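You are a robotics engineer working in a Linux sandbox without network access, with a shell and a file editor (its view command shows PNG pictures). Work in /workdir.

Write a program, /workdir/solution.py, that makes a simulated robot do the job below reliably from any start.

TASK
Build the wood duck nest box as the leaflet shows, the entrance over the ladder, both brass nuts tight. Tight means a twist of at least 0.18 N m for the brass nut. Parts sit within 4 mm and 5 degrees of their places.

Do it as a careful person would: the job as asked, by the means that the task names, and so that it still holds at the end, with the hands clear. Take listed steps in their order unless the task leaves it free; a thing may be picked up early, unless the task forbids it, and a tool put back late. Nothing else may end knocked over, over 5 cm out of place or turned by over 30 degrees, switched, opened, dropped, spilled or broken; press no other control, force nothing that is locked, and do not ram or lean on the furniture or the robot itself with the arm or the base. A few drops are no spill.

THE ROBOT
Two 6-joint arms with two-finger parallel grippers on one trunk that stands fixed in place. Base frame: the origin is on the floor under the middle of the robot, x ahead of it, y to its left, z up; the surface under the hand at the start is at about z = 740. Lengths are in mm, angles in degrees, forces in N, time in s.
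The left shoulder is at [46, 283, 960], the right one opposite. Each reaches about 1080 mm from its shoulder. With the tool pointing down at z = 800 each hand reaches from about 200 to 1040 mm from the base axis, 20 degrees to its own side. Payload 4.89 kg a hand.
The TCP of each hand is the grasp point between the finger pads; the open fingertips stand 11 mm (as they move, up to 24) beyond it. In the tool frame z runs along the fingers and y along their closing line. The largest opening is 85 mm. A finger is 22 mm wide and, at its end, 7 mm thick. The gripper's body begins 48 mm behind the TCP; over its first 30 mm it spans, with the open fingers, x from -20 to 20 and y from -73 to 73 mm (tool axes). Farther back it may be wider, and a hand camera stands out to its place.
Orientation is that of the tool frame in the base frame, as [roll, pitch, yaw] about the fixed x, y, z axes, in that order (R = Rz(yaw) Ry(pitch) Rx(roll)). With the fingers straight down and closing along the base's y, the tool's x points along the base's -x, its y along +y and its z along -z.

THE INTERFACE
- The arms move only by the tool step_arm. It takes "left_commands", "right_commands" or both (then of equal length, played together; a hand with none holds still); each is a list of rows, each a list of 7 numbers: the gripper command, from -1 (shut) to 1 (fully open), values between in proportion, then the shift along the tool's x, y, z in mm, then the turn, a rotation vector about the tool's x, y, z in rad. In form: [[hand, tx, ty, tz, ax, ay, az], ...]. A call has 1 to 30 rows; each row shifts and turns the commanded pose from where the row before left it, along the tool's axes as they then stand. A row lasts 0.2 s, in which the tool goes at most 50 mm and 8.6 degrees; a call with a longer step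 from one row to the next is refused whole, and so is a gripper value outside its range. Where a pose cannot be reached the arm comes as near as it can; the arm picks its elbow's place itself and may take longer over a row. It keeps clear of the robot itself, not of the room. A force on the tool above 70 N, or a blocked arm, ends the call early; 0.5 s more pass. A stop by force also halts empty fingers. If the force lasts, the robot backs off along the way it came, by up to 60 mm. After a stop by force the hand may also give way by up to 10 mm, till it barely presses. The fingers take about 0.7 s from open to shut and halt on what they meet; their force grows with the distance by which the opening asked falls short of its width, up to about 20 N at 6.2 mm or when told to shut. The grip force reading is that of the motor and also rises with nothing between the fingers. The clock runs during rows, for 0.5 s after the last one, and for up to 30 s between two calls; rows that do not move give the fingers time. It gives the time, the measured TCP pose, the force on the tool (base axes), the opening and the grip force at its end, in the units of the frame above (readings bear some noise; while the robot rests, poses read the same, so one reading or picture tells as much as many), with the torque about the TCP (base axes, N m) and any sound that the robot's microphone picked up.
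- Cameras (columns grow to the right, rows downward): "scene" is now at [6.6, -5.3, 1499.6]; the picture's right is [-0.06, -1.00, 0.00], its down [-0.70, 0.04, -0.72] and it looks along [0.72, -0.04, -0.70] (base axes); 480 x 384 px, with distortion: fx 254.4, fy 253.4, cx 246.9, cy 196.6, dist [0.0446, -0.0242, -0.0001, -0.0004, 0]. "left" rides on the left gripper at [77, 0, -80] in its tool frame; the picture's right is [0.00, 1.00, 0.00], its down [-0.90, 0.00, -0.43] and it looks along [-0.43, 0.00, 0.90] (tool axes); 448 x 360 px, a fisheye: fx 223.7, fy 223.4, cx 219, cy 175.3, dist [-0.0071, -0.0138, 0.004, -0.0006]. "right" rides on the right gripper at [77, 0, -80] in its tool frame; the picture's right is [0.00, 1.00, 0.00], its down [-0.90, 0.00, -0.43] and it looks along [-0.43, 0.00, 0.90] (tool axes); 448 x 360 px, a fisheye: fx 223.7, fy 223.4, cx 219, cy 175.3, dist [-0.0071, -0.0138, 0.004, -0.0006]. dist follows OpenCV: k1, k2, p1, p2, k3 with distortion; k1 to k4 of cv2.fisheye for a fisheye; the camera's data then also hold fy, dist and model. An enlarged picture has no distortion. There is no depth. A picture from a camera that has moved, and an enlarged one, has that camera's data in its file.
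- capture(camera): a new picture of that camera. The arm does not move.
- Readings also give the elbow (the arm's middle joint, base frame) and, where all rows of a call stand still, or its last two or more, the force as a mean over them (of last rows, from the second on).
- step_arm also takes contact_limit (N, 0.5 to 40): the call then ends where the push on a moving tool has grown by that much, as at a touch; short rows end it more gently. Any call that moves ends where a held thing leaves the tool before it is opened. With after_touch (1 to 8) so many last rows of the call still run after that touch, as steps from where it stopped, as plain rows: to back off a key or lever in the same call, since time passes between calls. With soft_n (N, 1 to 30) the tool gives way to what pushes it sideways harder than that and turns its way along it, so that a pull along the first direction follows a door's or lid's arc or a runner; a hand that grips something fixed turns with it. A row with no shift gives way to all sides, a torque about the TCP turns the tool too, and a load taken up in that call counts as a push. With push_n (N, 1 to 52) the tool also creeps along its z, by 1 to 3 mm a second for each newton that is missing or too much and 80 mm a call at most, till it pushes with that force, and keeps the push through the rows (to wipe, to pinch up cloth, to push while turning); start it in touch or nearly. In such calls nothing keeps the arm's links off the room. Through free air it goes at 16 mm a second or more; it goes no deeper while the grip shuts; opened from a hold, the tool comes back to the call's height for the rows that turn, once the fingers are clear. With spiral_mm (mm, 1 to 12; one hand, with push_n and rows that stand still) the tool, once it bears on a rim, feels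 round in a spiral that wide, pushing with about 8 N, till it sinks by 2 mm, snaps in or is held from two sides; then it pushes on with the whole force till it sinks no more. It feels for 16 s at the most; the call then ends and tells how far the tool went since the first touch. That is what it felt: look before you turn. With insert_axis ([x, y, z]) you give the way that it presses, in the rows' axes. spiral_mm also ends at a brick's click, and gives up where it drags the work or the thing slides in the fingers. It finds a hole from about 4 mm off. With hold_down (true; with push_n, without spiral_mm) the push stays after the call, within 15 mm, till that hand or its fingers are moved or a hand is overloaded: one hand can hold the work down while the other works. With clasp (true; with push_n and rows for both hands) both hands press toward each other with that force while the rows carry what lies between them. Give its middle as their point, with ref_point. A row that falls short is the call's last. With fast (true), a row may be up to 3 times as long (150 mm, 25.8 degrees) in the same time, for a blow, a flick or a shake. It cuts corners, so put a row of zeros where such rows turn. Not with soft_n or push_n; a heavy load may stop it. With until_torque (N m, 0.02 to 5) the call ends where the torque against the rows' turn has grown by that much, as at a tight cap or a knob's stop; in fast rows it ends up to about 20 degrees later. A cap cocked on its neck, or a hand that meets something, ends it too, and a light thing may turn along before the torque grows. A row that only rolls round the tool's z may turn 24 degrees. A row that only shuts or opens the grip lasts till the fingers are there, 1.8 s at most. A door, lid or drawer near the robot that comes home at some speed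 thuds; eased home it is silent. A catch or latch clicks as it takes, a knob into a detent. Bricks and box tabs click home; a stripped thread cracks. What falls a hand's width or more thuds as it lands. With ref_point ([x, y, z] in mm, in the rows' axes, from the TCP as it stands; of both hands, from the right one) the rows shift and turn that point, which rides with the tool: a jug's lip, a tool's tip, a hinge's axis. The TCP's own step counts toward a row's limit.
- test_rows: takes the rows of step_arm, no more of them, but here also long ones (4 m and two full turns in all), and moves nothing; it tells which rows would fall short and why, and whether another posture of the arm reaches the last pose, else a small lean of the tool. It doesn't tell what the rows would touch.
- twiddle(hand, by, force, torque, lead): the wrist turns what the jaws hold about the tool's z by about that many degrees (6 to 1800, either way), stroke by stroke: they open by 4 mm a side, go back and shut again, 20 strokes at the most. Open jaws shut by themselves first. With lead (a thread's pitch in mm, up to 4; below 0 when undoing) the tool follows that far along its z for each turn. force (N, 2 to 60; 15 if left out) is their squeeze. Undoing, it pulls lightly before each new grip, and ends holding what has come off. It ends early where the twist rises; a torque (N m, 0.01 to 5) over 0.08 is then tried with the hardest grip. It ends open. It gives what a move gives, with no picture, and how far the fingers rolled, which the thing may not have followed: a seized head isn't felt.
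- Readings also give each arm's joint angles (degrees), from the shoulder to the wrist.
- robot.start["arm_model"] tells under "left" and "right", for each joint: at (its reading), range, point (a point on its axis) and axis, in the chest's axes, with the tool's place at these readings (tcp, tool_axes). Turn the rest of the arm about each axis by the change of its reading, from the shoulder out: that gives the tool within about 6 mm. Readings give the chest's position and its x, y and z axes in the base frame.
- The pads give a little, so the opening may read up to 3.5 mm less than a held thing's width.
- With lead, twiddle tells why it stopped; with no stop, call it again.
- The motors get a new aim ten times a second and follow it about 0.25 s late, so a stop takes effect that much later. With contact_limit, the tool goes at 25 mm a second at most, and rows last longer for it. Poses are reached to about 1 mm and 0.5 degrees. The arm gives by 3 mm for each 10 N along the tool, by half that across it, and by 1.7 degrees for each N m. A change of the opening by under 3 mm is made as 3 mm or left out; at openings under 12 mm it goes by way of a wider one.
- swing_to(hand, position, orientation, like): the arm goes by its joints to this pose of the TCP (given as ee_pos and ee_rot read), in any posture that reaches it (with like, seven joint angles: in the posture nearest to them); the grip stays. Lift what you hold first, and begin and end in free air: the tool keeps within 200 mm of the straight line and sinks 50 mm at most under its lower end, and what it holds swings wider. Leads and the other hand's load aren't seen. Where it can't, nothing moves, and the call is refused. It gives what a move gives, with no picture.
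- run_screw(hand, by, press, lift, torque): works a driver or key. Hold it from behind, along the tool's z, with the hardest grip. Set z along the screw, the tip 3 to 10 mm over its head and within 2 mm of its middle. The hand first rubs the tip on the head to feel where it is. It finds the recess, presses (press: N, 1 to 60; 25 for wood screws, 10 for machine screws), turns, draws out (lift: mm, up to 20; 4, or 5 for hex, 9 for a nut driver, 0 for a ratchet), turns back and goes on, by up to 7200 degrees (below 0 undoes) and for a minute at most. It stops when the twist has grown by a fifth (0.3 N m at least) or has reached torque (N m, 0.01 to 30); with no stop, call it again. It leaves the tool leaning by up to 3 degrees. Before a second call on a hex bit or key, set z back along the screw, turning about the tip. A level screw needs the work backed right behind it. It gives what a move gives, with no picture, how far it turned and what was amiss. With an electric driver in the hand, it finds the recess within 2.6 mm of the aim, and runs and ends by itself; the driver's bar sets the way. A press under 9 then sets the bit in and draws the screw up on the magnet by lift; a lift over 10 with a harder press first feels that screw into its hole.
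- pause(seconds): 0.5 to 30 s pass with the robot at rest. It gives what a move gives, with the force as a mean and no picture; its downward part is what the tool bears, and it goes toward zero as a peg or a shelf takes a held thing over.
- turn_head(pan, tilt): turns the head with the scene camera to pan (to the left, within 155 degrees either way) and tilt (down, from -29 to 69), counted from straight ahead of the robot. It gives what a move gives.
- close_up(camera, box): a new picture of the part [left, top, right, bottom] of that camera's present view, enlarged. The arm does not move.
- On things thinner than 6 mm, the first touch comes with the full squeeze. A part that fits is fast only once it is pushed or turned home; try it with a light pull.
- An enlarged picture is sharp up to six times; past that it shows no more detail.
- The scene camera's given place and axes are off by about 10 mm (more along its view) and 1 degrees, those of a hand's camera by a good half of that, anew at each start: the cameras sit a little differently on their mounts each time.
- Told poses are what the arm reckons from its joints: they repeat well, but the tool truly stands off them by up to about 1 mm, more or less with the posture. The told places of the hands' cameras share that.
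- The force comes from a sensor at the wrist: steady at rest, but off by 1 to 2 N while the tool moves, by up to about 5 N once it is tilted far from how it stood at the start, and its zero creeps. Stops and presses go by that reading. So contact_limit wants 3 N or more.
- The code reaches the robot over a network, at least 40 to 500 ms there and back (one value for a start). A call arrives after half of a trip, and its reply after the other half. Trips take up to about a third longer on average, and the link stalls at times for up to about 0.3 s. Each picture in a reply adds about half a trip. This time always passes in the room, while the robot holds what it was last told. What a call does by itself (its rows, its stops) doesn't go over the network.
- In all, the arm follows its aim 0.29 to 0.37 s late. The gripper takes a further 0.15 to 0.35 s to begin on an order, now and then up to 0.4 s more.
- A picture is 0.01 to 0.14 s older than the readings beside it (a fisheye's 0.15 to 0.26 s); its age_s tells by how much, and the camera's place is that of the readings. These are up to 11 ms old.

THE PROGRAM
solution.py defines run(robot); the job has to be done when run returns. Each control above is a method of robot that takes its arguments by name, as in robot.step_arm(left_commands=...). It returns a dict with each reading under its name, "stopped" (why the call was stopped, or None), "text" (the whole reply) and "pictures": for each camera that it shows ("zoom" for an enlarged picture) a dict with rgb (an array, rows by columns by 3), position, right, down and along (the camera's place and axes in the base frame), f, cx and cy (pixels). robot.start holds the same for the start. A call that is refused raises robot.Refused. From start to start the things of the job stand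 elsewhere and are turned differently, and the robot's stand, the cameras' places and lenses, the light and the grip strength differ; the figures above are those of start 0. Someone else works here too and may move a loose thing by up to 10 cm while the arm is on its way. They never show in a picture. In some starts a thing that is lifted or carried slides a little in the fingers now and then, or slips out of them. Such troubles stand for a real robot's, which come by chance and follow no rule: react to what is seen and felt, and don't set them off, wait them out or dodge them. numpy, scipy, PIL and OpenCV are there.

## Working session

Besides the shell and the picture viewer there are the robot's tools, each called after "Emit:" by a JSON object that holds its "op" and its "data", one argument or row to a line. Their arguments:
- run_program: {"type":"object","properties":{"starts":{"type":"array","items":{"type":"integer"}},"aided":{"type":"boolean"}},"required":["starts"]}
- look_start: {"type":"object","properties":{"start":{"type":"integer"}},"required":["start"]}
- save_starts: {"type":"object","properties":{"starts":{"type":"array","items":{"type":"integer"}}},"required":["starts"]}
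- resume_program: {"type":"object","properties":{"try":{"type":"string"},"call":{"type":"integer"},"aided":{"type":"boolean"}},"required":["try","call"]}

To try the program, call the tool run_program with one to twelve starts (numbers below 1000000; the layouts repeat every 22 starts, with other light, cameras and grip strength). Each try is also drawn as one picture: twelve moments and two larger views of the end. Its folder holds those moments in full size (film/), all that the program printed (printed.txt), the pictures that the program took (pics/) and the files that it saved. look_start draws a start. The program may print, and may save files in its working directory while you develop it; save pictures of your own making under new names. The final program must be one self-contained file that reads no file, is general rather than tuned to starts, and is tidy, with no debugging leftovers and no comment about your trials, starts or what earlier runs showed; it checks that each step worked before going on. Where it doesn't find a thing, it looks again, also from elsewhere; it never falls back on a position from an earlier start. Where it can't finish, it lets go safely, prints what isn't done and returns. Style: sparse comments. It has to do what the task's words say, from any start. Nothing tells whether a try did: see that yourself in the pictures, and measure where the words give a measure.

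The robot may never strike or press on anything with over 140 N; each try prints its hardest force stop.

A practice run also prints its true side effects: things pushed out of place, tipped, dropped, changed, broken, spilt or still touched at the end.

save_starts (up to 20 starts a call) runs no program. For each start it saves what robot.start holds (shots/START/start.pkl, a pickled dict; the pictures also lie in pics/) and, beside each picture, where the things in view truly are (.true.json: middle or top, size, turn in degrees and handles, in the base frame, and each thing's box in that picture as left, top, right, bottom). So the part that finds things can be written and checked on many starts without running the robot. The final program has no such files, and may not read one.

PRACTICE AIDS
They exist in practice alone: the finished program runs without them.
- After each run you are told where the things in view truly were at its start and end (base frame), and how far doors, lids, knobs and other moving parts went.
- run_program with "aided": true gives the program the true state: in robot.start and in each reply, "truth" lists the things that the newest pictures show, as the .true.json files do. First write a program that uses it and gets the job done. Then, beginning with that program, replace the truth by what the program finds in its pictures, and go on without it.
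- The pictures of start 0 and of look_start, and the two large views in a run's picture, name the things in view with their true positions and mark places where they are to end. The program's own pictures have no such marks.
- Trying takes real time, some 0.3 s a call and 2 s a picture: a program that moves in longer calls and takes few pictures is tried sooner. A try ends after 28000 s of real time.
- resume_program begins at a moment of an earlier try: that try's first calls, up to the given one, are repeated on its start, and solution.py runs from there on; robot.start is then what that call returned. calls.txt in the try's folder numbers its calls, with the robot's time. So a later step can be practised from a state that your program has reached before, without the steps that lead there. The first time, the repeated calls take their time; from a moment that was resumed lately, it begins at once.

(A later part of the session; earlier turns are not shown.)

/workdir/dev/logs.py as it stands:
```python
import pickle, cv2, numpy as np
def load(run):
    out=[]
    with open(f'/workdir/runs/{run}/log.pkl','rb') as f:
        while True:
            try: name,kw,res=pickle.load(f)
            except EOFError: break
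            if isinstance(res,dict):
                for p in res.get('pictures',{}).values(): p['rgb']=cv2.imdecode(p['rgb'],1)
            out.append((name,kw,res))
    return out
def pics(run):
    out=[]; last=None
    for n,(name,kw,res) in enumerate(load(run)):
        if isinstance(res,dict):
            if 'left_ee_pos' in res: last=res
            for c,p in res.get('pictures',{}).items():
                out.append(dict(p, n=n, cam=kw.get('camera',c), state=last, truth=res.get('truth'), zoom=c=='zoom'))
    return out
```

```bash
cd /workdir; for r in 015_start0 015_start8; do echo "#### $r"; sed -n '/== 17 /,$p' runs/$r/printed.txt | sed 's/| clock.*//' | cut -c1-200; done; cd dev; python - <<'E'
from lib import *
import re
for n,(name,kw,res) in enumerate(load('015_start8')):
    if name=='twiddle' or 'spiral_mm' in kw:
        print(n,name,[l for l in res['text'].split('\n') if not re.match(r'(left_|right_|clock|chest|head)',l)], [k for k in res if not k.startswith(('left_','right_'))] if n<300 else '')
E
```

```text
#### 015_start0
 241 == 17 a roof half  t=543 real=34630
 243    fit roof half [0.4 0.2 0.0 -0.0 0.0 0.1] 0.76/323
 244    step_arm right {'contact_limit': 5} [1007.1 -219.3 773.7] F [0.3 -0.8 0.6] gap 60.4 -> CONTACT | 
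 245    step_arm right {'push_n': 8} [1007.2 -219.0 773.4] F [-1.1 -0.9 6.9] gap 61.6 -> None | 
 246    step_arm right {'push_n': 8} [910.1 -239.4 773.4] F [5.2 0.7 7.8] gap 61.2 -> None | 
 249    fit roof half [2.3 -1.2 -0.0 -0.0 -0.0 0.8] 0.82/345
 251    fit roof half [-0.4 0.3 0.0 -0.0 -0.0 0.1] 0.94/175
 254   took roof half right at [959.8 -249.8 740.0] 78 grip [-10.5 0.0 40.7] [0.57 -0.00 -0.82] off [0.1 0.0 -0.2 0.3 -0.1 -0.1] gap 20.0
 256    fit roof half [-0.4 0.5 0.4 0.1 0.2 -0.0] 0.95/221 | floor [-0.2 -0.6 -0.0 0.0 -0.0 0.1] 0.79/126
 258    step_arm right {'contact_limit': 6} [751.6 -10.7 1185.1] F [1.7 -0.5 -1.0] gap 20.0 -> CONTACT | 
 258   seat True [0.1 -0.2 0.5 -0.1 0.1 0.1] box [683.6 -1.4 739.9] 0.6
 261    fit roof half [0.3 -0.0 0.0 0.2 0.1 0.3] 0.93/197 | floor [-0.1 0.1 0.0 0.0 -0.0 -0.1] 0.86/203
 261 == 18 a roof half  t=588 real=34701
 264    fit roof half [-1.3 0.1 -0.0 0.0 -0.0 0.1] 0.94/272
 267   took roof half left at [956.6 391.2 740.0] 92 grip [2.2 0.0 40.0] [-0.12 0.00 -0.99] off [-0.0 0.0 -0.9 0.4 -0.1 -0.0] gap 20.0
 269    fit roof half [0.3 -0.9 0.5 0.1 -0.1 0.1] 0.88/281 | floor [0.7 -0.3 0.0 -0.0 0.0 0.6] 1.00/5
 271    step_arm left {'contact_limit': 6} [614.3 -0.3 1184.8] F [0.5 -0.3 -1.6] gap 20.0 -> CONTACT | 
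 271   seat True [0.4 0.1 0.6 -0.0 0.1 -0.2] box [684.1 -1.6 739.9] 1.1
 274    fit roof half [0.6 0.4 0.2 0.1 0.0 -0.2] 0.95/284 | floor [0.3 -0.9 -0.0 0.0 0.0 0.1] 0.80/187
 274 == 19 the batten  t=620 real=34751
 277    fit batten [0.2 -0.5 0.0 0.0 0.0 -0.1] 1.00/165
 280   took batten right at [951.6 -571.3 740.0] 167 grip [13.9 -0.0 26.1] [-0.24 0.00 -0.97] off [-0.3 -0.0 -0.2 0.1 0.0 0.1] gap 44.0
 282    fit batten [-0.5 -0.2 0.4 0.0 0.1 -0.2] 1.00/157 | floor [-1.0 1.1 0.0 -0.0 0.0 -0.6] 0.78/274
 284    step_arm right {'contact_limit': 6} [683.0 -15.0 1182.4] F [0.4 -0.4 -0.1] gap 44.0 -> CONTACT | 
 284   seat True [-0.6 0.1 0.4 0.1 0.0 -0.2] box [683.4 -1.5 739.9] 0.6
 287    fit batten [0.1 -0.3 0.4 0.0 0.1 -0.1] 0.99/162 | floor [-0.2 0.3 0.0 -0.0 0.0 -0.0] 0.75/260
 287 == 20 the right nut  t=651 real=34798
 289    fit nut [-0.2 0.6 0.0 0.0 0.0 0.0] 0.95/139
 292   took nut right at [634.4 -583.4 740.0] 120 grip [0.0 0.0 25.9] [0.00 0.00 -1.00] off [-0.3 -0.0 0.5 0.0 -0.1 0.0] gap 27.2
 295    fit nut [-0.4 0.5 1.3 -0.2 0.2 -0.0] 0.80/56 | floor [0.2 0.0 0.0 -0.0 0.0 -0.2] 0.81/379
 298    step_arm right {'contact_limit': 4} [683.7 -98.8 1198.9] F [0.0 -0.4 0.2] gap 26.8 -> CONTACT | 
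 299    step_arm right {'push_n': 8, 'spiral_mm': 2} [683.7 -99.5 1198.1] F [-0.1 -0.3 7.4] gap 26.8 -> None 
 301    twiddle right {'hand': 'right', 'by': 1800, 'lead': 1, 'torque': 0.3} [684.6 -100.9 1195.5] F [0.0 0.0 0.1] gap 40.8 -> None 
 303    twiddle right {'hand': 'right', 'by': 1800, 'lead': 1, 'torque': 0.3} [685.5 -99.7 1192.5] F [-0.2 -0.3 0.2] gap 40.8 -> None 
 305    twiddle right {'hand': 'right', 'by': 1800, 'lead': 1, 'torque': 0.3} [684.7 -100.5 1192.1] F [0.1 -0.0 -0.5] gap 40.8 -> the twist at the wrist rose to the torque asked for 
 307    twiddle right {'hand': 'right', 'by': 1800, 'lead': 1, 'torque': 0.3} [684.8 -100.5 1192.0] F [0.3 -0.3 -0.3] gap 40.8 -> the twist at the wrist rose to the torque asked for 
 311 == 21 the left nut  t=873 real=35501
 314    fit nut [0.2 1.5 0.0 0.0 -0.0 0.0] 0.96/140
 317   took nut left at [633.1 560.9 740.0] 60 grip [0.0 0.0 25.9] [0.00 0.00 -1.00] off [-0.1 0.0 0.1 -0.6 -0.1 -0.0] gap 28.0
 319    fit nut [0.5 -0.2 0.7 -0.0 0.1 -0.0] 0.77/57 | floor [2.0 -1.1 0.0 0.0 0.0 0.1] 0.77/446
 322    step_arm left {'contact_limit': 4} [683.0 95.9 1199.5] F [1.5 -1.3 0.3] gap 28.0 -> CONTACT | 
 323    step_arm left {'push_n': 8, 'spiral_mm': 2} [684.3 94.9 1197.1] F [0.2 -1.1 7.1] gap 27.6 -> None 
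 325    twiddle left {'hand': 'left', 'by': 1800, 'lead': 1, 'torque': 0.3} [684.4 93.1 1194.6] F [0.9 -1.4 -0.8] gap 41.2 -> None 
 327    twiddle left {'hand': 'left', 'by': 1800, 'lead': 1, 'torque': 0.3} [684.9 93.3 1193.0] F [0.7 -1.2 0.2] gap 40.8 -> None 
 329    twiddle left {'hand': 'left', 'by': 1800, 'lead': 1, 'torque': 0.3} [685.2 93.2 1192.0] F [0.7 -1.0 -0.3] gap 41.2 -> the twist at the wrist rose to the torque asked for 
 331    twiddle left {'hand': 'left', 'by': 1800, 'lead': 1, 'torque': 0.3} [685.1 93.3 1192.0] F [0.3 -1.0 -0.3] gap 41.2 -> the twist at the wrist rose to the torque asked for 
#### 015_start8
 247 == 17 a roof half  t=573 real=34696
 250    fit roof half [0.2 -0.4 -0.0 0.0 -0.0 0.0] 0.96/234
 253   took roof half left at [960.1 412.8 740.0] 93 grip [8.6 0.0 41.2] [-0.47 0.00 -0.88] off [0.5 -0.0 0.1 -0.1 -0.1 -0.3] gap 20.0
 255    fit roof half [-0.0 -0.3 0.6 -0.0 -0.3 0.2] 0.92/226 | floor [1.0 -1.1 -0.0 0.0 -0.0 -0.1] 0.74/159
 257    step_arm left {'contact_limit': 6} [752.0 39.8 1185.2] F [-0.3 -0.4 0.9] gap 20.0 -> CONTACT | 
 257   seat True [-0.3 -0.5 1.1 -0.2 0.0 0.2] box [682.3 33.8 739.7] -0.5
 260    fit roof half [-0.7 -0.3 0.6 -0.2 0.1 0.2] 0.94/233 | floor [-0.1 -0.2 -0.0 -0.0 -0.0 0.2] 0.79/307
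 260 == 18 a roof half  t=604 real=34745
 263    fit roof half [1.0 0.6 0.0 0.0 0.0 -0.2] 0.92/263
 266   took roof half right at [1054.0 -259.0 740.0] 32 grip [-18.6 0.0 41.2] [0.47 0.00 -0.88] off [-0.2 0.0 0.4 -0.4 -0.0 0.1] gap 20.0
 268    fit roof half [0.5 -0.4 0.8 0.2 0.1 -0.1] 0.84/182 | floor [1.2 0.4 0.0 0.0 0.0 0.0] 0.87/45
 270    step_arm right {'contact_limit': 6} [616.0 14.6 1184.7] F [1.3 0.4 -0.9] gap 20.0 -> CONTACT | 
 270   seat True [0.7 0.3 0.8 -0.1 -0.1 0.0] box [683.3 33.9 739.7] -0.3
 273    fit roof half [0.6 0.0 0.4 -0.2 0.2 -0.1] 0.90/337 | floor [-0.5 -1.3 0.0 0.0 0.0 0.2] 0.67/348
 273 == 19 the batten  t=635 real=34797
 275    fit batten [1.0 0.0 -0.0 0.0 -0.0 -0.1] 1.00/161
 278   took batten right at [759.0 -512.8 740.0] 3 grip [-23.9 0.0 26.1] [0.24 0.00 -0.97] off [-0.8 0.0 -0.5 -0.0 0.0 -0.2] gap 43.9
 280    fit batten [0.4 -0.8 0.3 0.0 -0.1 -0.0] 0.98/153 | floor [0.3 1.6 0.0 -0.0 -0.0 -0.3] 0.81/277
 282    step_arm right {'contact_limit': 6} [683.4 8.6 1182.8] F [0.7 0.5 0.4] gap 43.9 -> CONTACT | 
 282   seat True [-0.4 0.4 0.8 0.2 -0.1 0.0] box [683.1 34.2 739.7] -0.4
 285    fit batten [-0.7 0.6 0.4 -0.0 0.1 0.1] 1.00/170 | floor [-0.1 -0.3 0.0 -0.0 0.0 -0.0] 0.85/343
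 285 == 20 the right nut  t=662 real=34843
 287    fit nut [0.7 2.2 0.0 0.0 0.0 -0.0] 0.94/140
 290   took nut right at [783.0 -567.0 740.0] 180 grip [0.0 0.0 25.9] [0.00 0.00 -1.00] off [-0.4 -0.0 -0.5 -0.3 -0.3 0.2] gap 27.9
 292    fit nut [0.5 1.0 1.4 -0.8 0.1 -0.0] 0.77/48 | floor [0.6 0.5 -0.0 -0.0 0.0 0.0] 0.73/533
 295    step_arm right {'contact_limit': 4} [684.7 -65.7 1207.1] F [0.5 0.3 1.2] gap 27.9 -> CONTACT | 
 296    step_arm right {'push_n': 8, 'spiral_mm': 2} [682.0 -66.3 1199.8] F [1.2 0.3 6.7] gap 27.6 -> stopped in row 4 (right hand): it sank and bears again, or is held from two sides; the commanded p
 298    twiddle right {'hand': 'right', 'by': 1800, 'lead': 1, 'torque': 0.3} [682.7 -66.7 1195.4] F [0.4 0.2 0.7] gap 41.6 -> None 
 300    twiddle right {'hand': 'right', 'by': 1800, 'lead': 1, 'torque': 0.3} [682.2 -67.0 1193.1] F [0.7 -0.2 0.2] gap 40.8 -> None 
 302    twiddle right {'hand': 'right', 'by': 1800, 'lead': 1, 'torque': 0.3} [682.8 -66.8 1192.4] F [1.1 -0.2 0.2] gap 40.8 -> the twist at the wrist rose to the torque asked for 
 304    twiddle right {'hand': 'right', 'by': 1800, 'lead': 1, 'torque': 0.3} [682.7 -66.6 1192.4] F [1.1 0.2 -0.6] gap 40.8 -> the twist at the wrist rose to the torque asked for 
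 308 == 21 the left nut  t=874 real=35496
 311    fit nut [-0.2 0.1 0.0 -0.0 -0.0 0.0] 0.00/141
the nut is not where it was: looking for it
 313    fit nut [0.1 -0.7 0.0 0.0 -0.0 0.0] 0.89/19
 315    fit nut [0.2 -0.5 0.0 -0.0 -0.0 0.0] 0.98/141
 318   took nut left at [709.5 609.9 740.0] 0 grip [0.0 0.0 25.9] [0.00 0.00 -1.00] off [-0.0 0.0 0.3 -0.4 0.1 0.2] gap 26.8
 320    fit nut [0.1 -0.0 0.0 0.5 0.0 0.0] 0.79/52 | floor [-1.6 0.8 -0.0 -0.0 -0.0 0.6] 0.51/610
 323    step_arm left {'contact_limit': 4} [682.7 131.7 1206.5] F [0.0 0.2 1.1] gap 26.8 -> CONTACT | 
 324    step_arm left {'push_n': 8, 'spiral_mm': 2} [684.0 130.6 1206.5] F [0.1 0.2 7.5] gap 26.8 -> None 
 326    twiddle left {'hand': 'left', 'by': 1800, 'lead': 1, 'torque': 0.3} [683.5 129.4 1198.7] F [-0.0 -0.1 -0.6] gap 40.8 -> None 
 328    twiddle left {'hand': 'left', 'by': 1800, 'lead': 1, 'torque': 0.3} [683.1 129.3 1196.4] F [0.2 -0.1 0.3] gap 40.8 -> None 
 330    twiddle left {'hand': 'left', 'by': 1800, 'lead': 1, 'torque': 0.3} [683.3 129.0 1195.3] F [0.5 0.2 0.8] gap 40.8 -> the twist at the wrist rose to the torque asked for 
 332    twiddle left {'hand': 'left', 'by': 1800, 'lead': 1, 'torque': 0.3} [683.5 129.1 1195.4] F [0.0 0.6 0.6] gap 40.8 -> the twist at the wrist rose to the torque asked for 
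105 step_arm ["right joints allow a turn about the tool's z of: [230.0, -110.0]", 'the right tool went since the first touch: [1.7, 1.9, 0.2]'] ['stopped', 'text', 'clock', "right joints allow a turn about the tool's z of", 'the right tool went since the first touch', 'chest position', 'chest axes', 'head pan, tilt', 'truth', 'pictures']
206 step_arm ["right joints allow a turn about the tool's z of: [230.0, -110.0]", 'the right tool went since the first touch: [0.1, 1.4, -5.5]', 'stopped in row 4 (right hand): it sank and bears again, or is held from two sides; the commanded pose is now the measured one'] ['stopped', 'text', 'clock', "right joints allow a turn about the tool's z of", 'the right tool went since the first touch', 'chest position', 'chest axes', 'head pan, tilt', 'stopped in row 4 (right hand)', 'truth', 'pictures']
296 step_arm ["right joints allow a turn about the tool's z of: [230.0, -120.0]", 'the right tool went since the first touch: [-2.5, -0.6, -7.3]', 'stopped in row 4 (right hand): it sank and bears again, or is held from two sides; the commanded pose is now the measured one'] ['stopped', 'text', 'clock', "right joints allow a turn about the tool's z of", 'the right tool went since the first touch', 'chest position', 'chest axes', 'head pan, tilt', 'stopped in row 4 (right hand)', 'truth', 'pictures']
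298 twiddle ['fingers rolled: 1110.0', 'strokes: 7'] ['stopped', 'text', 'clock', 'chest position', 'chest axes', 'head pan, tilt', 'fingers rolled', 'strokes', 'truth', 'pictures']
300 twiddle ['fingers rolled: 900.0', 'strokes: 6'] 
302 twiddle ['fingers rolled: 182.0', 'strokes: 4', 'stopped: the twist at the wrist rose to the torque asked for'] 
304 twiddle ['fingers rolled: 1.0', 'strokes: 2', 'stopped: the twist at the wrist rose to the torque asked for'] 
324 step_arm ["left joints allow a turn about the tool's z of: [110.0, -230.0]", 'the left tool went since the first touch: [1.4, -1.3, 0.0]'] 
326 twiddle ['fingers rolled: 990.0', 'strokes: 7'] 
328 twiddle ['fingers rolled: 900.0', 'strokes: 6'] 
330 twiddle ['fingers rolled: 384.0', 'strokes: 5', 'stopped: the twist at the wrist rose to the torque asked for'] 
332 twiddle ['fingers rolled: 1.0', 'strokes: 2', 'stopped: the twist at the wrist rose to the torque asked for'] 
```

View /workdir/runs/015_start6/film.png

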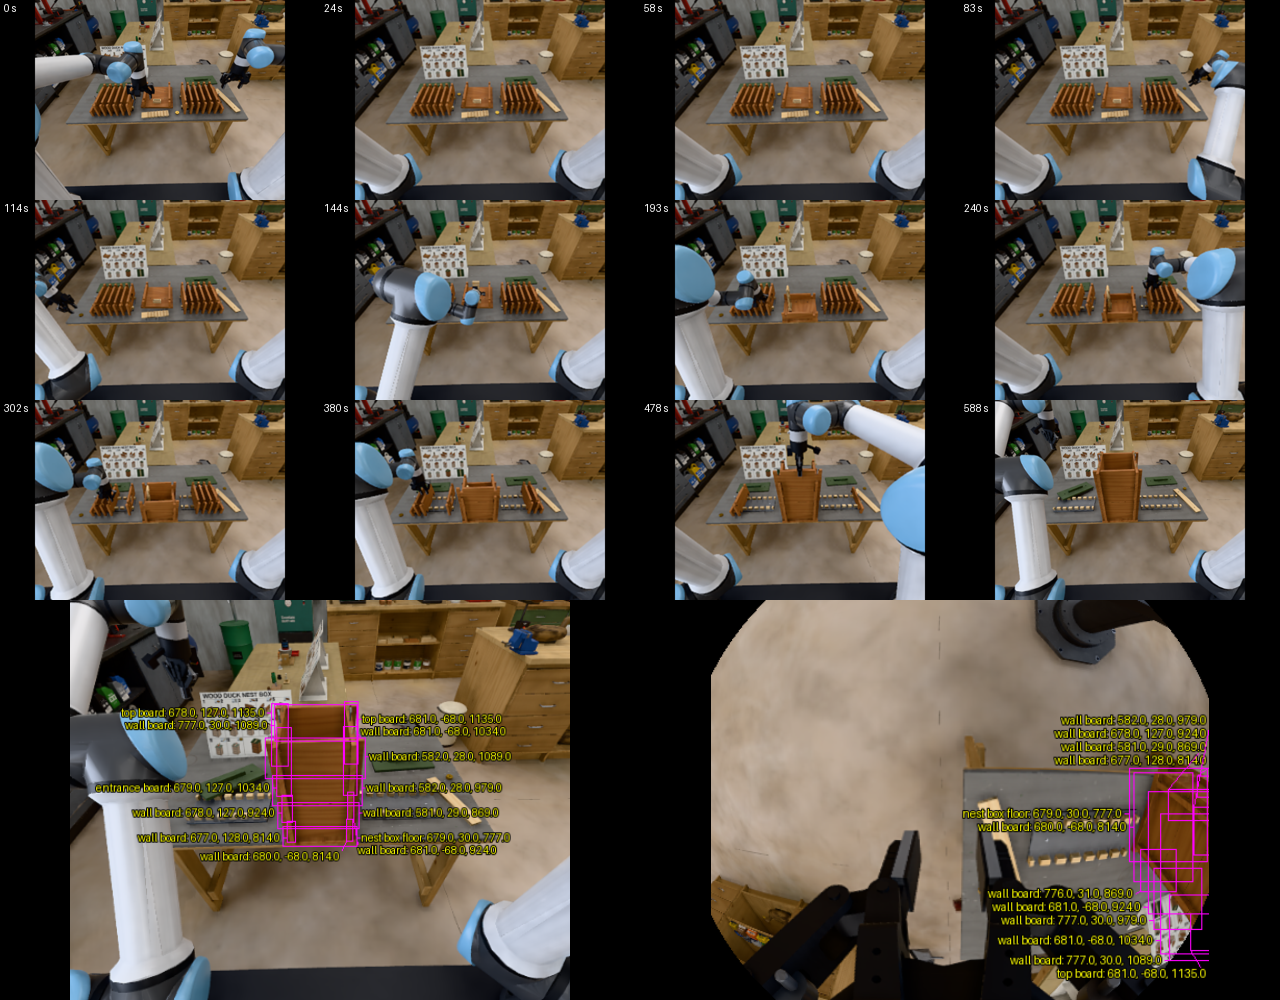

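```bash
cd /workdir; ls -la . src dev; wc -l src/*.py; cat src/a_geometry.py src/b_shapes.py
```

```text
.:
total 108
drwxr-xr-x  8 agent agent  4096 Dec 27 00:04 .
drwxr-xr-x 22 root  root   4096 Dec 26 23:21 ..
drwxr-xr-x  3 agent agent  4096 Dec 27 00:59 dev
drwxr-xr-x  2 agent agent  4096 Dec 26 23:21 pics
drwxr-xr-x 38 agent agent  4096 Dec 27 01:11 runs
drwxr-xr-x 22 agent agent  4096 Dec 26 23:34 shots
-rw-r--r--  1 agent agent 74816 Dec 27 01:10 solution.py
drwxr-xr-x  2 agent agent  4096 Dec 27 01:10 src
drwxr-xr-x  3 agent agent  4096 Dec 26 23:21 start0

dev:
total 140
drwxr-xr-x 3 agent agent  4096 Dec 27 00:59 .
drwxr-xr-x 8 agent agent  4096 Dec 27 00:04 ..
-rw-r--r-- 1 agent agent  3941 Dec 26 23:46 base.py
-rwxr-xr-x 1 agent agent   204 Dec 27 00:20 build.sh
-rw-r--r-- 1 agent agent  3510 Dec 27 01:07 dbg.py
-rw-r--r-- 1 agent agent 30786 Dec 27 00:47 found.pkl
-rw-r--r-- 1 agent agent  1721 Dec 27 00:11 lib.py
-rw-r--r-- 1 agent agent   748 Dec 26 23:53 logs.py
-rw-r--r-- 1 agent agent   637 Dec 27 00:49 mk.py
-rw-r--r-- 1 agent agent   612 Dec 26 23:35 mont.py
-rw-r--r-- 1 agent agent  7692 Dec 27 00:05 mounts.pkl
-rw-r--r-- 1 agent agent   802 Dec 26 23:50 rec.py
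-rw-r--r-- 1 agent agent   194 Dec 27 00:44 sub.py
-rw-r--r-- 1 agent agent   960 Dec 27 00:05 t_cal.py
-rw-r--r-- 1 agent agent   459 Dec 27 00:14 t_d2.py
-rw-r--r-- 1 agent agent   568 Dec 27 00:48 t_dbg.py
-rw-r--r-- 1 agent agent  2774 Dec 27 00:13 t_dims.py
-rw-r--r-- 1 agent agent  1909 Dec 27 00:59 t_find.py
-rw-r--r-- 1 agent agent  1154 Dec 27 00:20 t_kin.py
-rw-r--r-- 1 agent agent  4587 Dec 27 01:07 t_plan.py
-rw-r--r-- 1 agent agent   638 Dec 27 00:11 t_rack.py
-rw-r--r-- 1 agent agent  1467 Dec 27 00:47 t_tab.py
-rw-r--r-- 1 agent agent   835 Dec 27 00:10 t_tone.py
-rw-r--r-- 1 agent agent   174 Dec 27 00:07 t_view.py
drwxr-xr-x 2 agent agent  4096 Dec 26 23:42 v
-rw-r--r-- 1 agent agent   845 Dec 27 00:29 x_look.py

src:
total 92
drwxr-xr-x 2 agent agent  4096 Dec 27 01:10 .
drwxr-xr-x 8 agent agent  4096 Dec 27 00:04 ..
-rw-r--r-- 1 agent agent  1821 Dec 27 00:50 a_geometry.py
-rw-r--r-- 1 agent agent  5433 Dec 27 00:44 b_shapes.py
-rw-r--r-- 1 agent agent 12441 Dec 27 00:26 c_vision.py
-rw-r--r-- 1 agent agent  6840 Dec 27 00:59 d_finding.py
-rw-r--r-- 1 agent agent  7586 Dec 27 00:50 e_arms.py
-rw-r--r-- 1 agent agent  7635 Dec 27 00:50 f_rig.py
-rw-r--r-- 1 agent agent  2276 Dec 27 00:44 g_grips.py
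-rw-r--r-- 1 agent agent 10237 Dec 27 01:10 h_bench.py
-rw-r--r-- 1 agent agent 16213 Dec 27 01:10 i_job.py
   84 src/a_geometry.py
  135 src/b_shapes.py
  239 src/c_vision.py
  149 src/d_finding.py
  148 src/e_arms.py
  165 src/f_rig.py
   44 src/g_grips.py
  194 src/h_bench.py
  335 src/i_job.py
 1493 total
"""Builds the wood duck nest box: ladder, twelve walls, two top boards, roof, batten and nuts."""
import collections
import functools
import itertools
import math

import cv2
import numpy as np
from scipy.optimize import least_squares
from scipy.sparse.csgraph import dijkstra
from scipy.spatial import cKDTree
from scipy.spatial.transform import Rotation

cv2.setNumThreads(1)

HANDS = ("left", "right")
SIDE = {"left": 1, "right": -1}
TABLE = 740.0
UP = np.array([0.0, 0.0, 1.0])


class Failed(Exception):
    """A step did not work."""


# ---------------------------------------------------------------- frames

def frame(R=None, p=(0, 0, 0)):
    M = np.eye(4)
    if R is not None:
        M[:3, :3] = R
    M[:3, 3] = p
    return M


def shift(x=0.0, y=0.0, z=0.0):
    return frame(None, (x, y, z))


def rot(axis, degrees):
    return frame(Rotation.from_euler(axis, degrees, degrees=True).as_matrix())


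def flat(x, y, z, yaw):
    return shift(x, y, z) @ rot("z", yaw)


def inv(M):
    return frame(M[:3, :3].T, -M[:3, :3].T @ M[:3, 3])


def apply(M, P):
    return np.asarray(P, float) @ M[:3, :3].T + M[:3, 3]


def unit(v):
    v = np.asarray(v, float)
    return v / np.maximum(np.linalg.norm(v, axis=-1, keepdims=True), 1e-9)


def twist(v):
    return frame(Rotation.from_rotvec(np.radians(v[3:])).as_matrix(), v[:3])


def untwist(M):
    return np.r_[M[:3, 3], np.degrees(Rotation.from_matrix(M[:3, :3]).as_rotvec())]


def apart(A, B):
    v = untwist(inv(A) @ B)
    return float(np.linalg.norm(v[:3])), float(np.linalg.norm(v[3:]))


def yaw_of(M):
    return math.degrees(math.atan2(M[1, 0], M[0, 0]))


def wrap(angle, period=360.0):
    return (angle + period / 2) % period - period / 2


DOWN = frame(np.diag([-1.0, 1.0, -1.0]))
CAMERA = shift(77, 0, -80) @ rot("y", -25.48) @ rot("z", 90)



# ---------------------------------------------------------------- shapes of the kit and the gripper

LENGTH, THICK, HEIGHT = 250.0, 15.0, 110.0
WALL, NOTCH, CHAMFER = 97.5, 9.0, 3.0
PLATE, SOCKET = 19.0, 75.0
DOWEL, STUD = 68.0, 37.0
PITCH, RACK_BASE, RACK_SIDE = 44.0, 9.0, 335.0


class Shape:
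    """Edges to look for in pictures, and boxes (poses, half sizes) that hide things and can be run into."""

    def __init__(self, edges=(), poses=(), halves=()):
        self.edges = np.array(edges, float).reshape(-1, 2, 3)
        self.poses = np.array(poses, float).reshape(-1, 4, 4)
        self.halves = np.array(halves, float).reshape(-1, 3)

    def __add__(self, other):
        return Shape(np.r_[self.edges, other.edges], np.r_[self.poses, other.poses], np.r_[self.halves, other.halves])

    def at(self, M):
        return Shape(apply(M, self.edges), M @ self.poses, self.halves)


def together(shapes):
    return sum(shapes, Shape())


def loop(points):
    return Shape([(points[i - 1], points[i]) for i in range(len(points))])


def rectangle(x, y, z):
    return loop([(-x, -y, z), (x, -y, z), (x, y, z), (-x, y, z)])


def ellipse(rx, ry, z, n):
    t = np.arange(n) * 2 * np.pi / n
    grow = 2 / (1 + math.cos(np.pi / n))
    return loop(np.c_[grow * rx * np.cos(t), grow * ry * np.sin(t), np.full(n, z)])


def cuboid(low, high):
    return Shape((), shift(*np.add(low, high) / 2), np.subtract(high, low) / 2)


def solid(x, y, z0, z1):
    return cuboid((-x, -y, z0), (x, y, z1))


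def block(x, y, z0, z1):
    posts = [((a, b, z0), (a, b, z1)) for a in (-x, x) for b in (-y, y)]
    return rectangle(x, y, z0) + rectangle(x, y, z1) + Shape(posts) + solid(x, y, z0, z1)


def cylinder(r, z0, z1):
    return together(solid(0.97 * r, 0.26 * r, z0, z1).at(rot("z", a)) for a in range(0, 180, 30))


def pair(shape, x):
    return shape.at(shift(-x)) + shape.at(shift(x))


def board(height, below, above):
    end, t, deep = LENGTH / 2, THICK / 2, HEIGHT / 4
    a, b = WALL - NOTCH, WALL + NOTCH

    def rim(z, inward, notched):
        if not notched:
            return [(end, z)]
        c, d = z + inward * CHAMFER, z + inward * deep
        return [(a - CHAMFER, z), (a, c), (a, d), (b, d), (b, c), (b + CHAMFER, z), (end, z)]

    half = rim(0, 1, below) + rim(height, -1, above)[::-1]
    outline = half + [(-x, z) for x, z in half[::-1]]
    faces = together(loop([(x, y, z) for x, z in outline]) for y in (-t, t))
    across = Shape([((x, -t, z), (x, t, z)) for x, z in outline if abs(x) in (a, b, end)])
    return (faces + across + solid(a, t, 0, height) + solid(end, t, deep * below, height - deep * above)
            + pair(solid((end - b) / 2, t, 0, height), (end + b) / 2))


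def peg(r, top, z0, z1):
    return ellipse(top, top, z1, 8) + solid(r, r, z0, z1 - 1.5)


def fingertip(gap):
    """How far the fingertips stand beyond the TCP."""
    return math.sqrt(57.5 ** 2 - (gap / 2 - 5.7) ** 2) - 33


def fingers_shape(gap):
    g, tip = gap / 2, fingertip(gap)
    finger = (cuboid((-11.5, g, tip - 40), (11.5, g + 8, tip)) + cuboid((-14, g, tip - 50), (14, g + 14, tip - 10))
              + cuboid((-15, g, tip - 64), (15, g + 31, tip - 35)) + cuboid((-20, g, tip - 70), (20, g + 12, tip - 40))
              + cuboid((-15, g, -65), (15, min(g + 42, 74), tip - 56)))
    return finger + finger.at(rot("z", 180)) + solid(20, max(g + 31, 62), -85, -48)


HAND_BODY = (solid(21, 44, -95, -48) + solid(38, 38, -140, -88) + cuboid((-58, -18, -108), (-30, 18, -66))
             + cuboid((58, -17, -106), (96, 17, -70)) + cuboid((36, -7, -120), (62, 7, -95)))
WALL_BOARD = board(HEIGHT, True, True)
ENTRANCE = WALL_BOARD + together(ellipse(50, 38.5, y, 28).at(shift(z=55) @ rot("x", 90)) for y in (-7.5, 7.5))
TOP_BOARD = board(HEIGHT / 2, True, False) + pair(peg(4, 2.5, 55, 73), DOWEL) + peg(3, 2, 55, 55 + STUD)
RACK = solid(80, 157, 0, RACK_BASE) + pair(solid(10, 153, 0, 31), 58)

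# half: the outline's half sides; level: the height it shows at; period: the turn that leaves it alike (0: any)
Kind = collections.namedtuple("Kind", "name shape colour half level period")
FLOOR = Kind("floor", block(125, 125, 0, PLATE)
             + pair(board(HEIGHT / 2, False, True).at(flat(0, 0, PLATE, 90)), WALL)
             + (block(31.8, 11.8, PLATE, 44) + rectangle(25.6, 5.6, 44)).at(shift(y=SOCKET)),
             "cedar", (125, 125), 25, 360)
LADDER = Kind("ladder", block(100, 25, 4, 14)
              + together(block(4, 25, z, z + 4).at(shift(23.1 * k - 52.2)) for k in range(7) for z in (0, 14)),
              "pale", (100, 25), 12, 360)
ROOF = Kind("roof half", block(140, 64, 0, 12) + block(64.5, 10, 12, 31) + pair(ellipse(4.6, 4.6, 12, 10), WALL),
            "green", (140, 64), 8, 180)
BATTEN = Kind("batten", block(140, 22.1, 0, 12) + pair(ellipse(3.6, 3.6, 12, 10), WALL), "pale", (140, 22), 9, 180)
NUT = Kind("nut", ellipse(14, 14, 0, 16) + ellipse(14, 14, 15, 16) + ellipse(3.2, 3.2, 15, 8) + cylinder(14, 0, 15),
           "brass", (14, 14), 10, 0)


def slot(side, k):
    """Where the k-th board from the middle of the table stands in its rack."""
    return shift(0, side * (k - 3) * PITCH, RACK_BASE)


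def full_rack(side):
    return RACK + together((WALL_BOARD if k < 6 else TOP_BOARD).at(slot(side, k)) for k in range(7))


class Body:
    def __init__(self, name, shape, pose, kind=None):
        self.name, self.shape, self.pose, self.kind = name, shape, pose, kind
```

```bash
cd /workdir; cat src/c_vision.py
```

```text
# ---------------------------------------------------------------- pictures and model fitting

FRAME = np.array([p for p in itertools.product(np.linspace(-1, 1, 5), repeat=3) if np.isin(p, (-1, 1)).sum() > 1])


class Camera:
    """pose is the error of the camera's mount, grey the table's colour as it sees it."""

    def __init__(self, name):
        self.name, self.pose, self.grey = name, np.eye(4), None
        self.spread = [10, 10, 12, 1, 1, 1] if name == "scene" else [4, 4, 5, 0.5, 0.5, 0.5]


class View:
    def __init__(self, picture, camera, gap=85.0):
        self.camera, self.rgb = camera, picture["rgb"]
        self.model = picture.get("model", "pinhole")
        self.dist = picture.get("dist")
        self.focal = np.array([picture["f"], picture.get("fy", picture["f"])])
        self.centre = np.array([picture["cx"], picture["cy"]])
        axes = np.array([picture["right"], picture["down"], picture["along"]]).T
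        self.told = frame(Rotation.from_matrix(axes).as_matrix(), picture["position"])
        self.tool = self.told @ inv(CAMERA)
        self.own = [] if camera.name == "scene" else [Body("gripper", fingers_shape(gap), self.tool)]

    @property
    def pose(self):
        return self.told @ self.camera.pose

    def pixels(self, P):
        k = self.dist
        if self.model == "fisheye":
            r = np.maximum(np.hypot(P[..., 0], P[..., 1]), 1e-6)
            t = np.arctan2(r, P[..., 2])
            u = t * t
            scale = t * (1 + u * (k[0] + u * (k[1] + u * (k[2] + u * k[3])))) / r
            return self.centre + self.focal * P[..., :2] * np.where(t < 1.4, scale, 1e3)[..., None]
        xy = P[..., :2] / np.maximum(P[..., 2:], 1e-3)
        if self.model == "radial":
            u = np.minimum((xy ** 2).sum(-1, keepdims=True), 2.0)
            x, y = xy[..., :1], xy[..., 1:]
            xy = xy * (1 + u * (k[0] + u * (k[1] + u * k[4]))) + np.concatenate(
                [2 * k[2] * x * y + k[3] * (u + 2 * x * x), k[2] * (u + 2 * y * y) + 2 * k[3] * x * y], -1)
        return self.centre + self.focal * xy

    def project(self, P):
        return self.pixels(apply(inv(self.pose), P))

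    def inside(self, uv, margin=3):
        h, w = self.rgb.shape[:2]
        ok = (uv >= margin).all(-1) & (uv[..., 0] < w - margin) & (uv[..., 1] < h - margin)
        if self.model == "fisheye":
            ok &= np.linalg.norm(uv - self.centre, axis=-1) < 216 - margin
        return ok

    def hidden(self, P, bodies, slack=0.7):
        """Which points have one of the bodies between them and the camera."""
        out, eye = np.zeros(len(P), bool), self.pose[:3, 3]
        for body in list(bodies) + self.own:
            for pose, half in zip(body.pose @ body.shape.poses, body.shape.halves - slack):
                start = (P - pose[:3, 3]) @ pose[:3, :3]
                ray = (eye - pose[:3, 3]) @ pose[:3, :3] - start
                ray = 1 / np.where(np.abs(ray) < 1e-6, 1e-6, ray)
                a, b = (-half - start) * ray, (half - start) * ray
                enter, leave = np.minimum(a, b).max(1), np.maximum(a, b).min(1)
                out |= (enter < leave) & (leave > 0) & (enter < 1)
        return out

    def covered(self, uv, bodies):
        """Which pixels lie on or right beside one of the bodies."""
        mask = np.zeros(self.rgb.shape[:2], np.uint8)
        for body in list(bodies) + self.own:
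            for pose, half in zip(inv(self.pose) @ body.pose @ body.shape.poses, body.shape.halves):
                P = apply(pose, FRAME * half)
                P = P[P[:, 2] > np.maximum(5, 0.22 * np.hypot(P[:, 0], P[:, 1]))]
                if len(P) > 2:
                    cv2.fillConvexPoly(mask, cv2.convexHull(np.round(self.pixels(P)).astype(np.int32)), 1)
        uv = uv.astype(np.float32)
        return cv2.remap(cv2.dilate(mask, np.ones((3, 3))), uv[..., 0], uv[..., 1], cv2.INTER_NEAREST) > 0

    def tones(self):
        return cv2.GaussianBlur(np.log(self.rgb.astype(np.float32) + 25), (0, 0), 0.7)

    def sample(self, uv):
        uv = uv.astype(np.float32)
        return cv2.remap(self.tones, uv[..., 0], uv[..., 1], cv2.INTER_LINEAR, borderMode=cv2.BORDER_REPLICATE)


def edge_points(view, body, others, spacing=6.0):
    """Points on the body's edges that the view should show, with the edges' directions (body axes)."""
    edges = body.shape.edges
    size = np.linalg.norm(edges[:, 1] - edges[:, 0], axis=1)
    fine = np.maximum(1, np.round(size / 1.2)).astype(int)
    which = np.repeat(np.arange(len(edges)), fine)
    part = (np.arange(len(which)) - np.repeat(np.cumsum(fine) - fine, fine) + 0.5) / fine[which]
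    step = (edges[:, 1] - edges[:, 0])[which]
    P = edges[which, 0] + part[:, None] * step
    uv = view.project(apply(body.pose, P))
    run = np.linalg.norm(view.project(apply(body.pose, P + step / fine[which, None])) - uv, axis=1)
    run = np.where(view.inside(uv, 5), np.minimum(run, spacing), 0)
    clear = (np.minimum(part, 1 - part) * size[which] > 1.2) | (size[which] < 6.5)
    keep = (np.diff(np.floor(np.cumsum(run) / spacing), prepend=0) > 0) & clear
    P, step = P[keep], step[keep]
    seen = ~view.hidden(apply(body.pose, P), [body] + [b for b in others if b is not body])
    return P[seen], unit(step[seen])


def edge_geometry(view, pose, P, D):
    """Pixels, image normals and the gradient of the offset along the normal (camera axes)."""
    M = inv(view.pose) @ pose
    Q = apply(M, P)
    uv = view.pixels(Q)
    J = np.stack([(view.pixels(Q + 0.1 * e) - uv) * 10 for e in np.eye(3)], -1)
    along = unit(np.einsum("nij,nj->ni", J, D @ M[:3, :3].T))
    normal = np.c_[-along[:, 1], along[:, 0]]
    return M, Q, uv, normal, np.einsum("ni,nij->nj", normal, J)


def edge_search(view, uv, normal, reach):
    """Offset (pixels) and strength of the likeliest colour step along each normal."""
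    n = int(min(reach.max(), 45)) + 2
    s = np.arange(-n, n + 1.0)
    line = uv[:, None] + s[:, None] * normal[:, None]
    along = np.c_[normal[:, 1], -normal[:, 0]][:, None]
    tones = sum(view.sample(line + k * along) for k in (-2, 0, 2)) / 3
    slope = np.linalg.norm(tones[:, 2:] - tones[:, :-2], axis=2)
    left, mid, right = slope[:, :-2], slope[:, 1:-1], slope[:, 2:]
    s = s[2:-2]
    worth = np.sqrt(np.minimum(mid, 0.5)) * np.exp(-(s / reach[:, None]) ** 2)
    worth *= (mid >= left) & (mid > right) & (np.abs(s) <= reach[:, None])
    rows, best = np.arange(len(uv)), worth.argmax(1)
    left, mid, right = left[rows, best], mid[rows, best], right[rows, best]
    offset = s[best] + np.clip(0.5 * (right - left) / np.maximum(2 * mid - left - right, 1e-6), -0.5, 0.5)
    return offset, np.where(worth[rows, best] > 0, mid, 0)


def fit(views, loose, others=(), reach=6.0):
    """Moves bodies (and camera mounts) till their edges lie on those in the views.

    loose maps each body or camera to its six prior spreads (mm, degrees; own axes).
    Returns for each body the share of its edge points that were found, and their number.
    """
    keys, first = list(loose), [k.pose for k in loose]
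    spread = np.maximum(np.concatenate(list(loose.values())), 1e-4)
    bodies = [k for k in keys if isinstance(k, Body)]
    everything = bodies + [b for b in others if b not in bodies]
    moved = np.zeros(len(spread))
    reaches = [reach * 0.6 ** k for k in range(9) if reach * 0.6 ** k > 1.2] + [1.0, 1.0]
    for turn, span in enumerate(reaches):
        if turn in (0, len(reaches) - 2):
            points = [(v, b, *edge_points(v, b, everything)) for v in views for b in bodies]
            points = [p for p in points if len(p[2])]
        matches = []
        for view, body, P, D in points:
            _, _, uv, normal, slope = edge_geometry(view, body.pose, P, D)
            window = np.maximum(span * np.linalg.norm(slope, axis=1), 2.5)
            offset, strength = edge_search(view, uv, normal, window)
            matches.append((uv + offset[:, None] * normal, np.clip((strength - 0.03) / 0.12, 0, 1), window))
        for softness in (0.5, 0.35, 0.25):
            H, b = np.diag(spread ** -2.0), -moved / spread ** 2
            found = {body: [0, 0] for body in bodies}
            for (view, body, P, D), (target, trust, window) in zip(points, matches):
                M, Q, uv, normal, slope = edge_geometry(view, body.pose, P, D)
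                error = ((target - uv) * normal).sum(1)
                weight = trust / (1 + (error / (softness * window)) ** 2) ** 2 / (0.6 * window) ** 2
                own = slope @ M[:3, :3]
                J = np.zeros((len(P), len(spread)))
                k = 6 * keys.index(body)
                J[:, k:k + 6] = np.c_[own, np.radians(np.cross(P, own))]
                if view.camera in loose:
                    k = 6 * keys.index(view.camera)
                    J[:, k:k + 6] = -np.c_[slope, np.radians(np.cross(Q, slope))]
                H += J.T @ (J * weight[:, None])
                b += J.T @ (weight * error)
                close = np.abs(error) < np.maximum(1.2, 0.6 * np.linalg.norm(slope, axis=1))
                found[body][0] += int((close & (trust > 0.25)).sum())
                found[body][1] += len(P)
            moved += np.linalg.solve(H, b)
            for k, key in enumerate(keys):
                key.pose = first[k] @ twist(moved[6 * k:6 * k + 6])
    return {body: (hits / max(count, 1), count) for body, (hits, count) in found.items()}


def steps(extent, step):
    n = int(extent / step + 0.5)
    return np.arange(-n, n + 1) * step


def sweep(view, body, others=(), **ranges):
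    """Moves the body to the best of a grid of poses (x, y, z, roll, pitch, yaw; own axes)."""
    P, D = edge_points(view, body, others)
    if len(P) < 8:
        return 0.0
    P, D = P[::len(P) // 300 + 1], D[::len(P) // 300 + 1]
    x, y, z, roll, pitch, yaw = (ranges.get(k, [0.0]) for k in ("x", "y", "z", "roll", "pitch", "yaw"))
    moves = np.array(list(itertools.product(x, y, z)), float)
    grain = max([np.diff(v)[0] for v in (x, y, z) if len(v) > 1], default=1.0)
    slope = edge_geometry(view, body.pose, P, D)[4]
    blur = max(0.8, 0.45 * grain * np.median(np.linalg.norm(slope, axis=1)))
    gx, gy = (cv2.Sobel(view.tones, cv2.CV_32F, k, 1 - k, scale=0.25) for k in (1, 0))
    tensor = np.stack([(gx * gx).sum(2), (gx * gy).sum(2), (gy * gy).sum(2)], -1)
    size = np.sqrt(tensor[..., 0] + tensor[..., 2]) + 1e-6
    tensor = cv2.GaussianBlur(tensor * (np.clip((size - 0.04) / 0.25, 0, 1) / size ** 2)[..., None], (0, 0), blur)
    best, start = -1.0, body.pose
    for turn in itertools.product(roll, pitch, yaw):
        turned = twist(np.r_[0, 0, 0, turn])
        n = edge_geometry(view, start @ turned, P, D)[3]
        form = np.c_[n[:, 0] ** 2, 2 * n[:, 0] * n[:, 1], n[:, 1] ** 2] * 1.3 - (0.3, 0, 0.3)
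        for chunk in np.array_split(moves, len(moves) // 400 + 1):
            uv = view.project(apply(start, apply(turned, P) + chunk[:, None])).astype(np.float32)
            score = (cv2.remap(tensor, uv[..., 0], uv[..., 1], cv2.INTER_LINEAR) * form).sum(2).mean(1)
            if score.max() > best:
                best, body.pose = score.max(), start @ shift(*chunk[score.argmax()]) @ turned
    return float(best)


def calibrate(views, body, spread, extent=24):
    """Finds the body in each view of one camera, and from the differences the camera's mount."""
    camera, start, seen = views[0].camera, body.pose, []
    for view in views:
        body.pose = start
        sweep(view, body, x=steps(extent, 3), y=steps(extent, 3), z=steps(7, 7))
        sweep(view, body, x=steps(3, 1.5), y=steps(3, 1.5), z=steps(6, 3), yaw=steps(1.6, 0.8))
        if fit([view], {body: [5, 5, 5, 1, 1, 1]}, reach=3.5)[body][0] > 0.65:
            seen.append((view, inv(view.pose) @ body.pose))
    body.pose = start
    if len(seen) < 2:
        raise Failed(f"the {camera.name} camera does not show the {body.name} clearly")
    prior = np.maximum(np.r_[spread, camera.spread], 1e-3)

    def misfit(v):
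        errors = [untwist(inv(start @ twist(v[:6])) @ view.told @ twist(v[6:]) @ local) for view, local in seen]
        return np.r_[(np.array(errors) / [1, 1, 1, 0.4, 0.4, 0.2]).ravel(), v / prior]

    v = least_squares(misfit, np.zeros(12), x_scale=prior).x
    body.pose, camera.pose = start @ twist(v[:6]), twist(v[6:])
    fit([view for view, _ in seen], {body: spread, camera: camera.spread}, reach=2.5)
```

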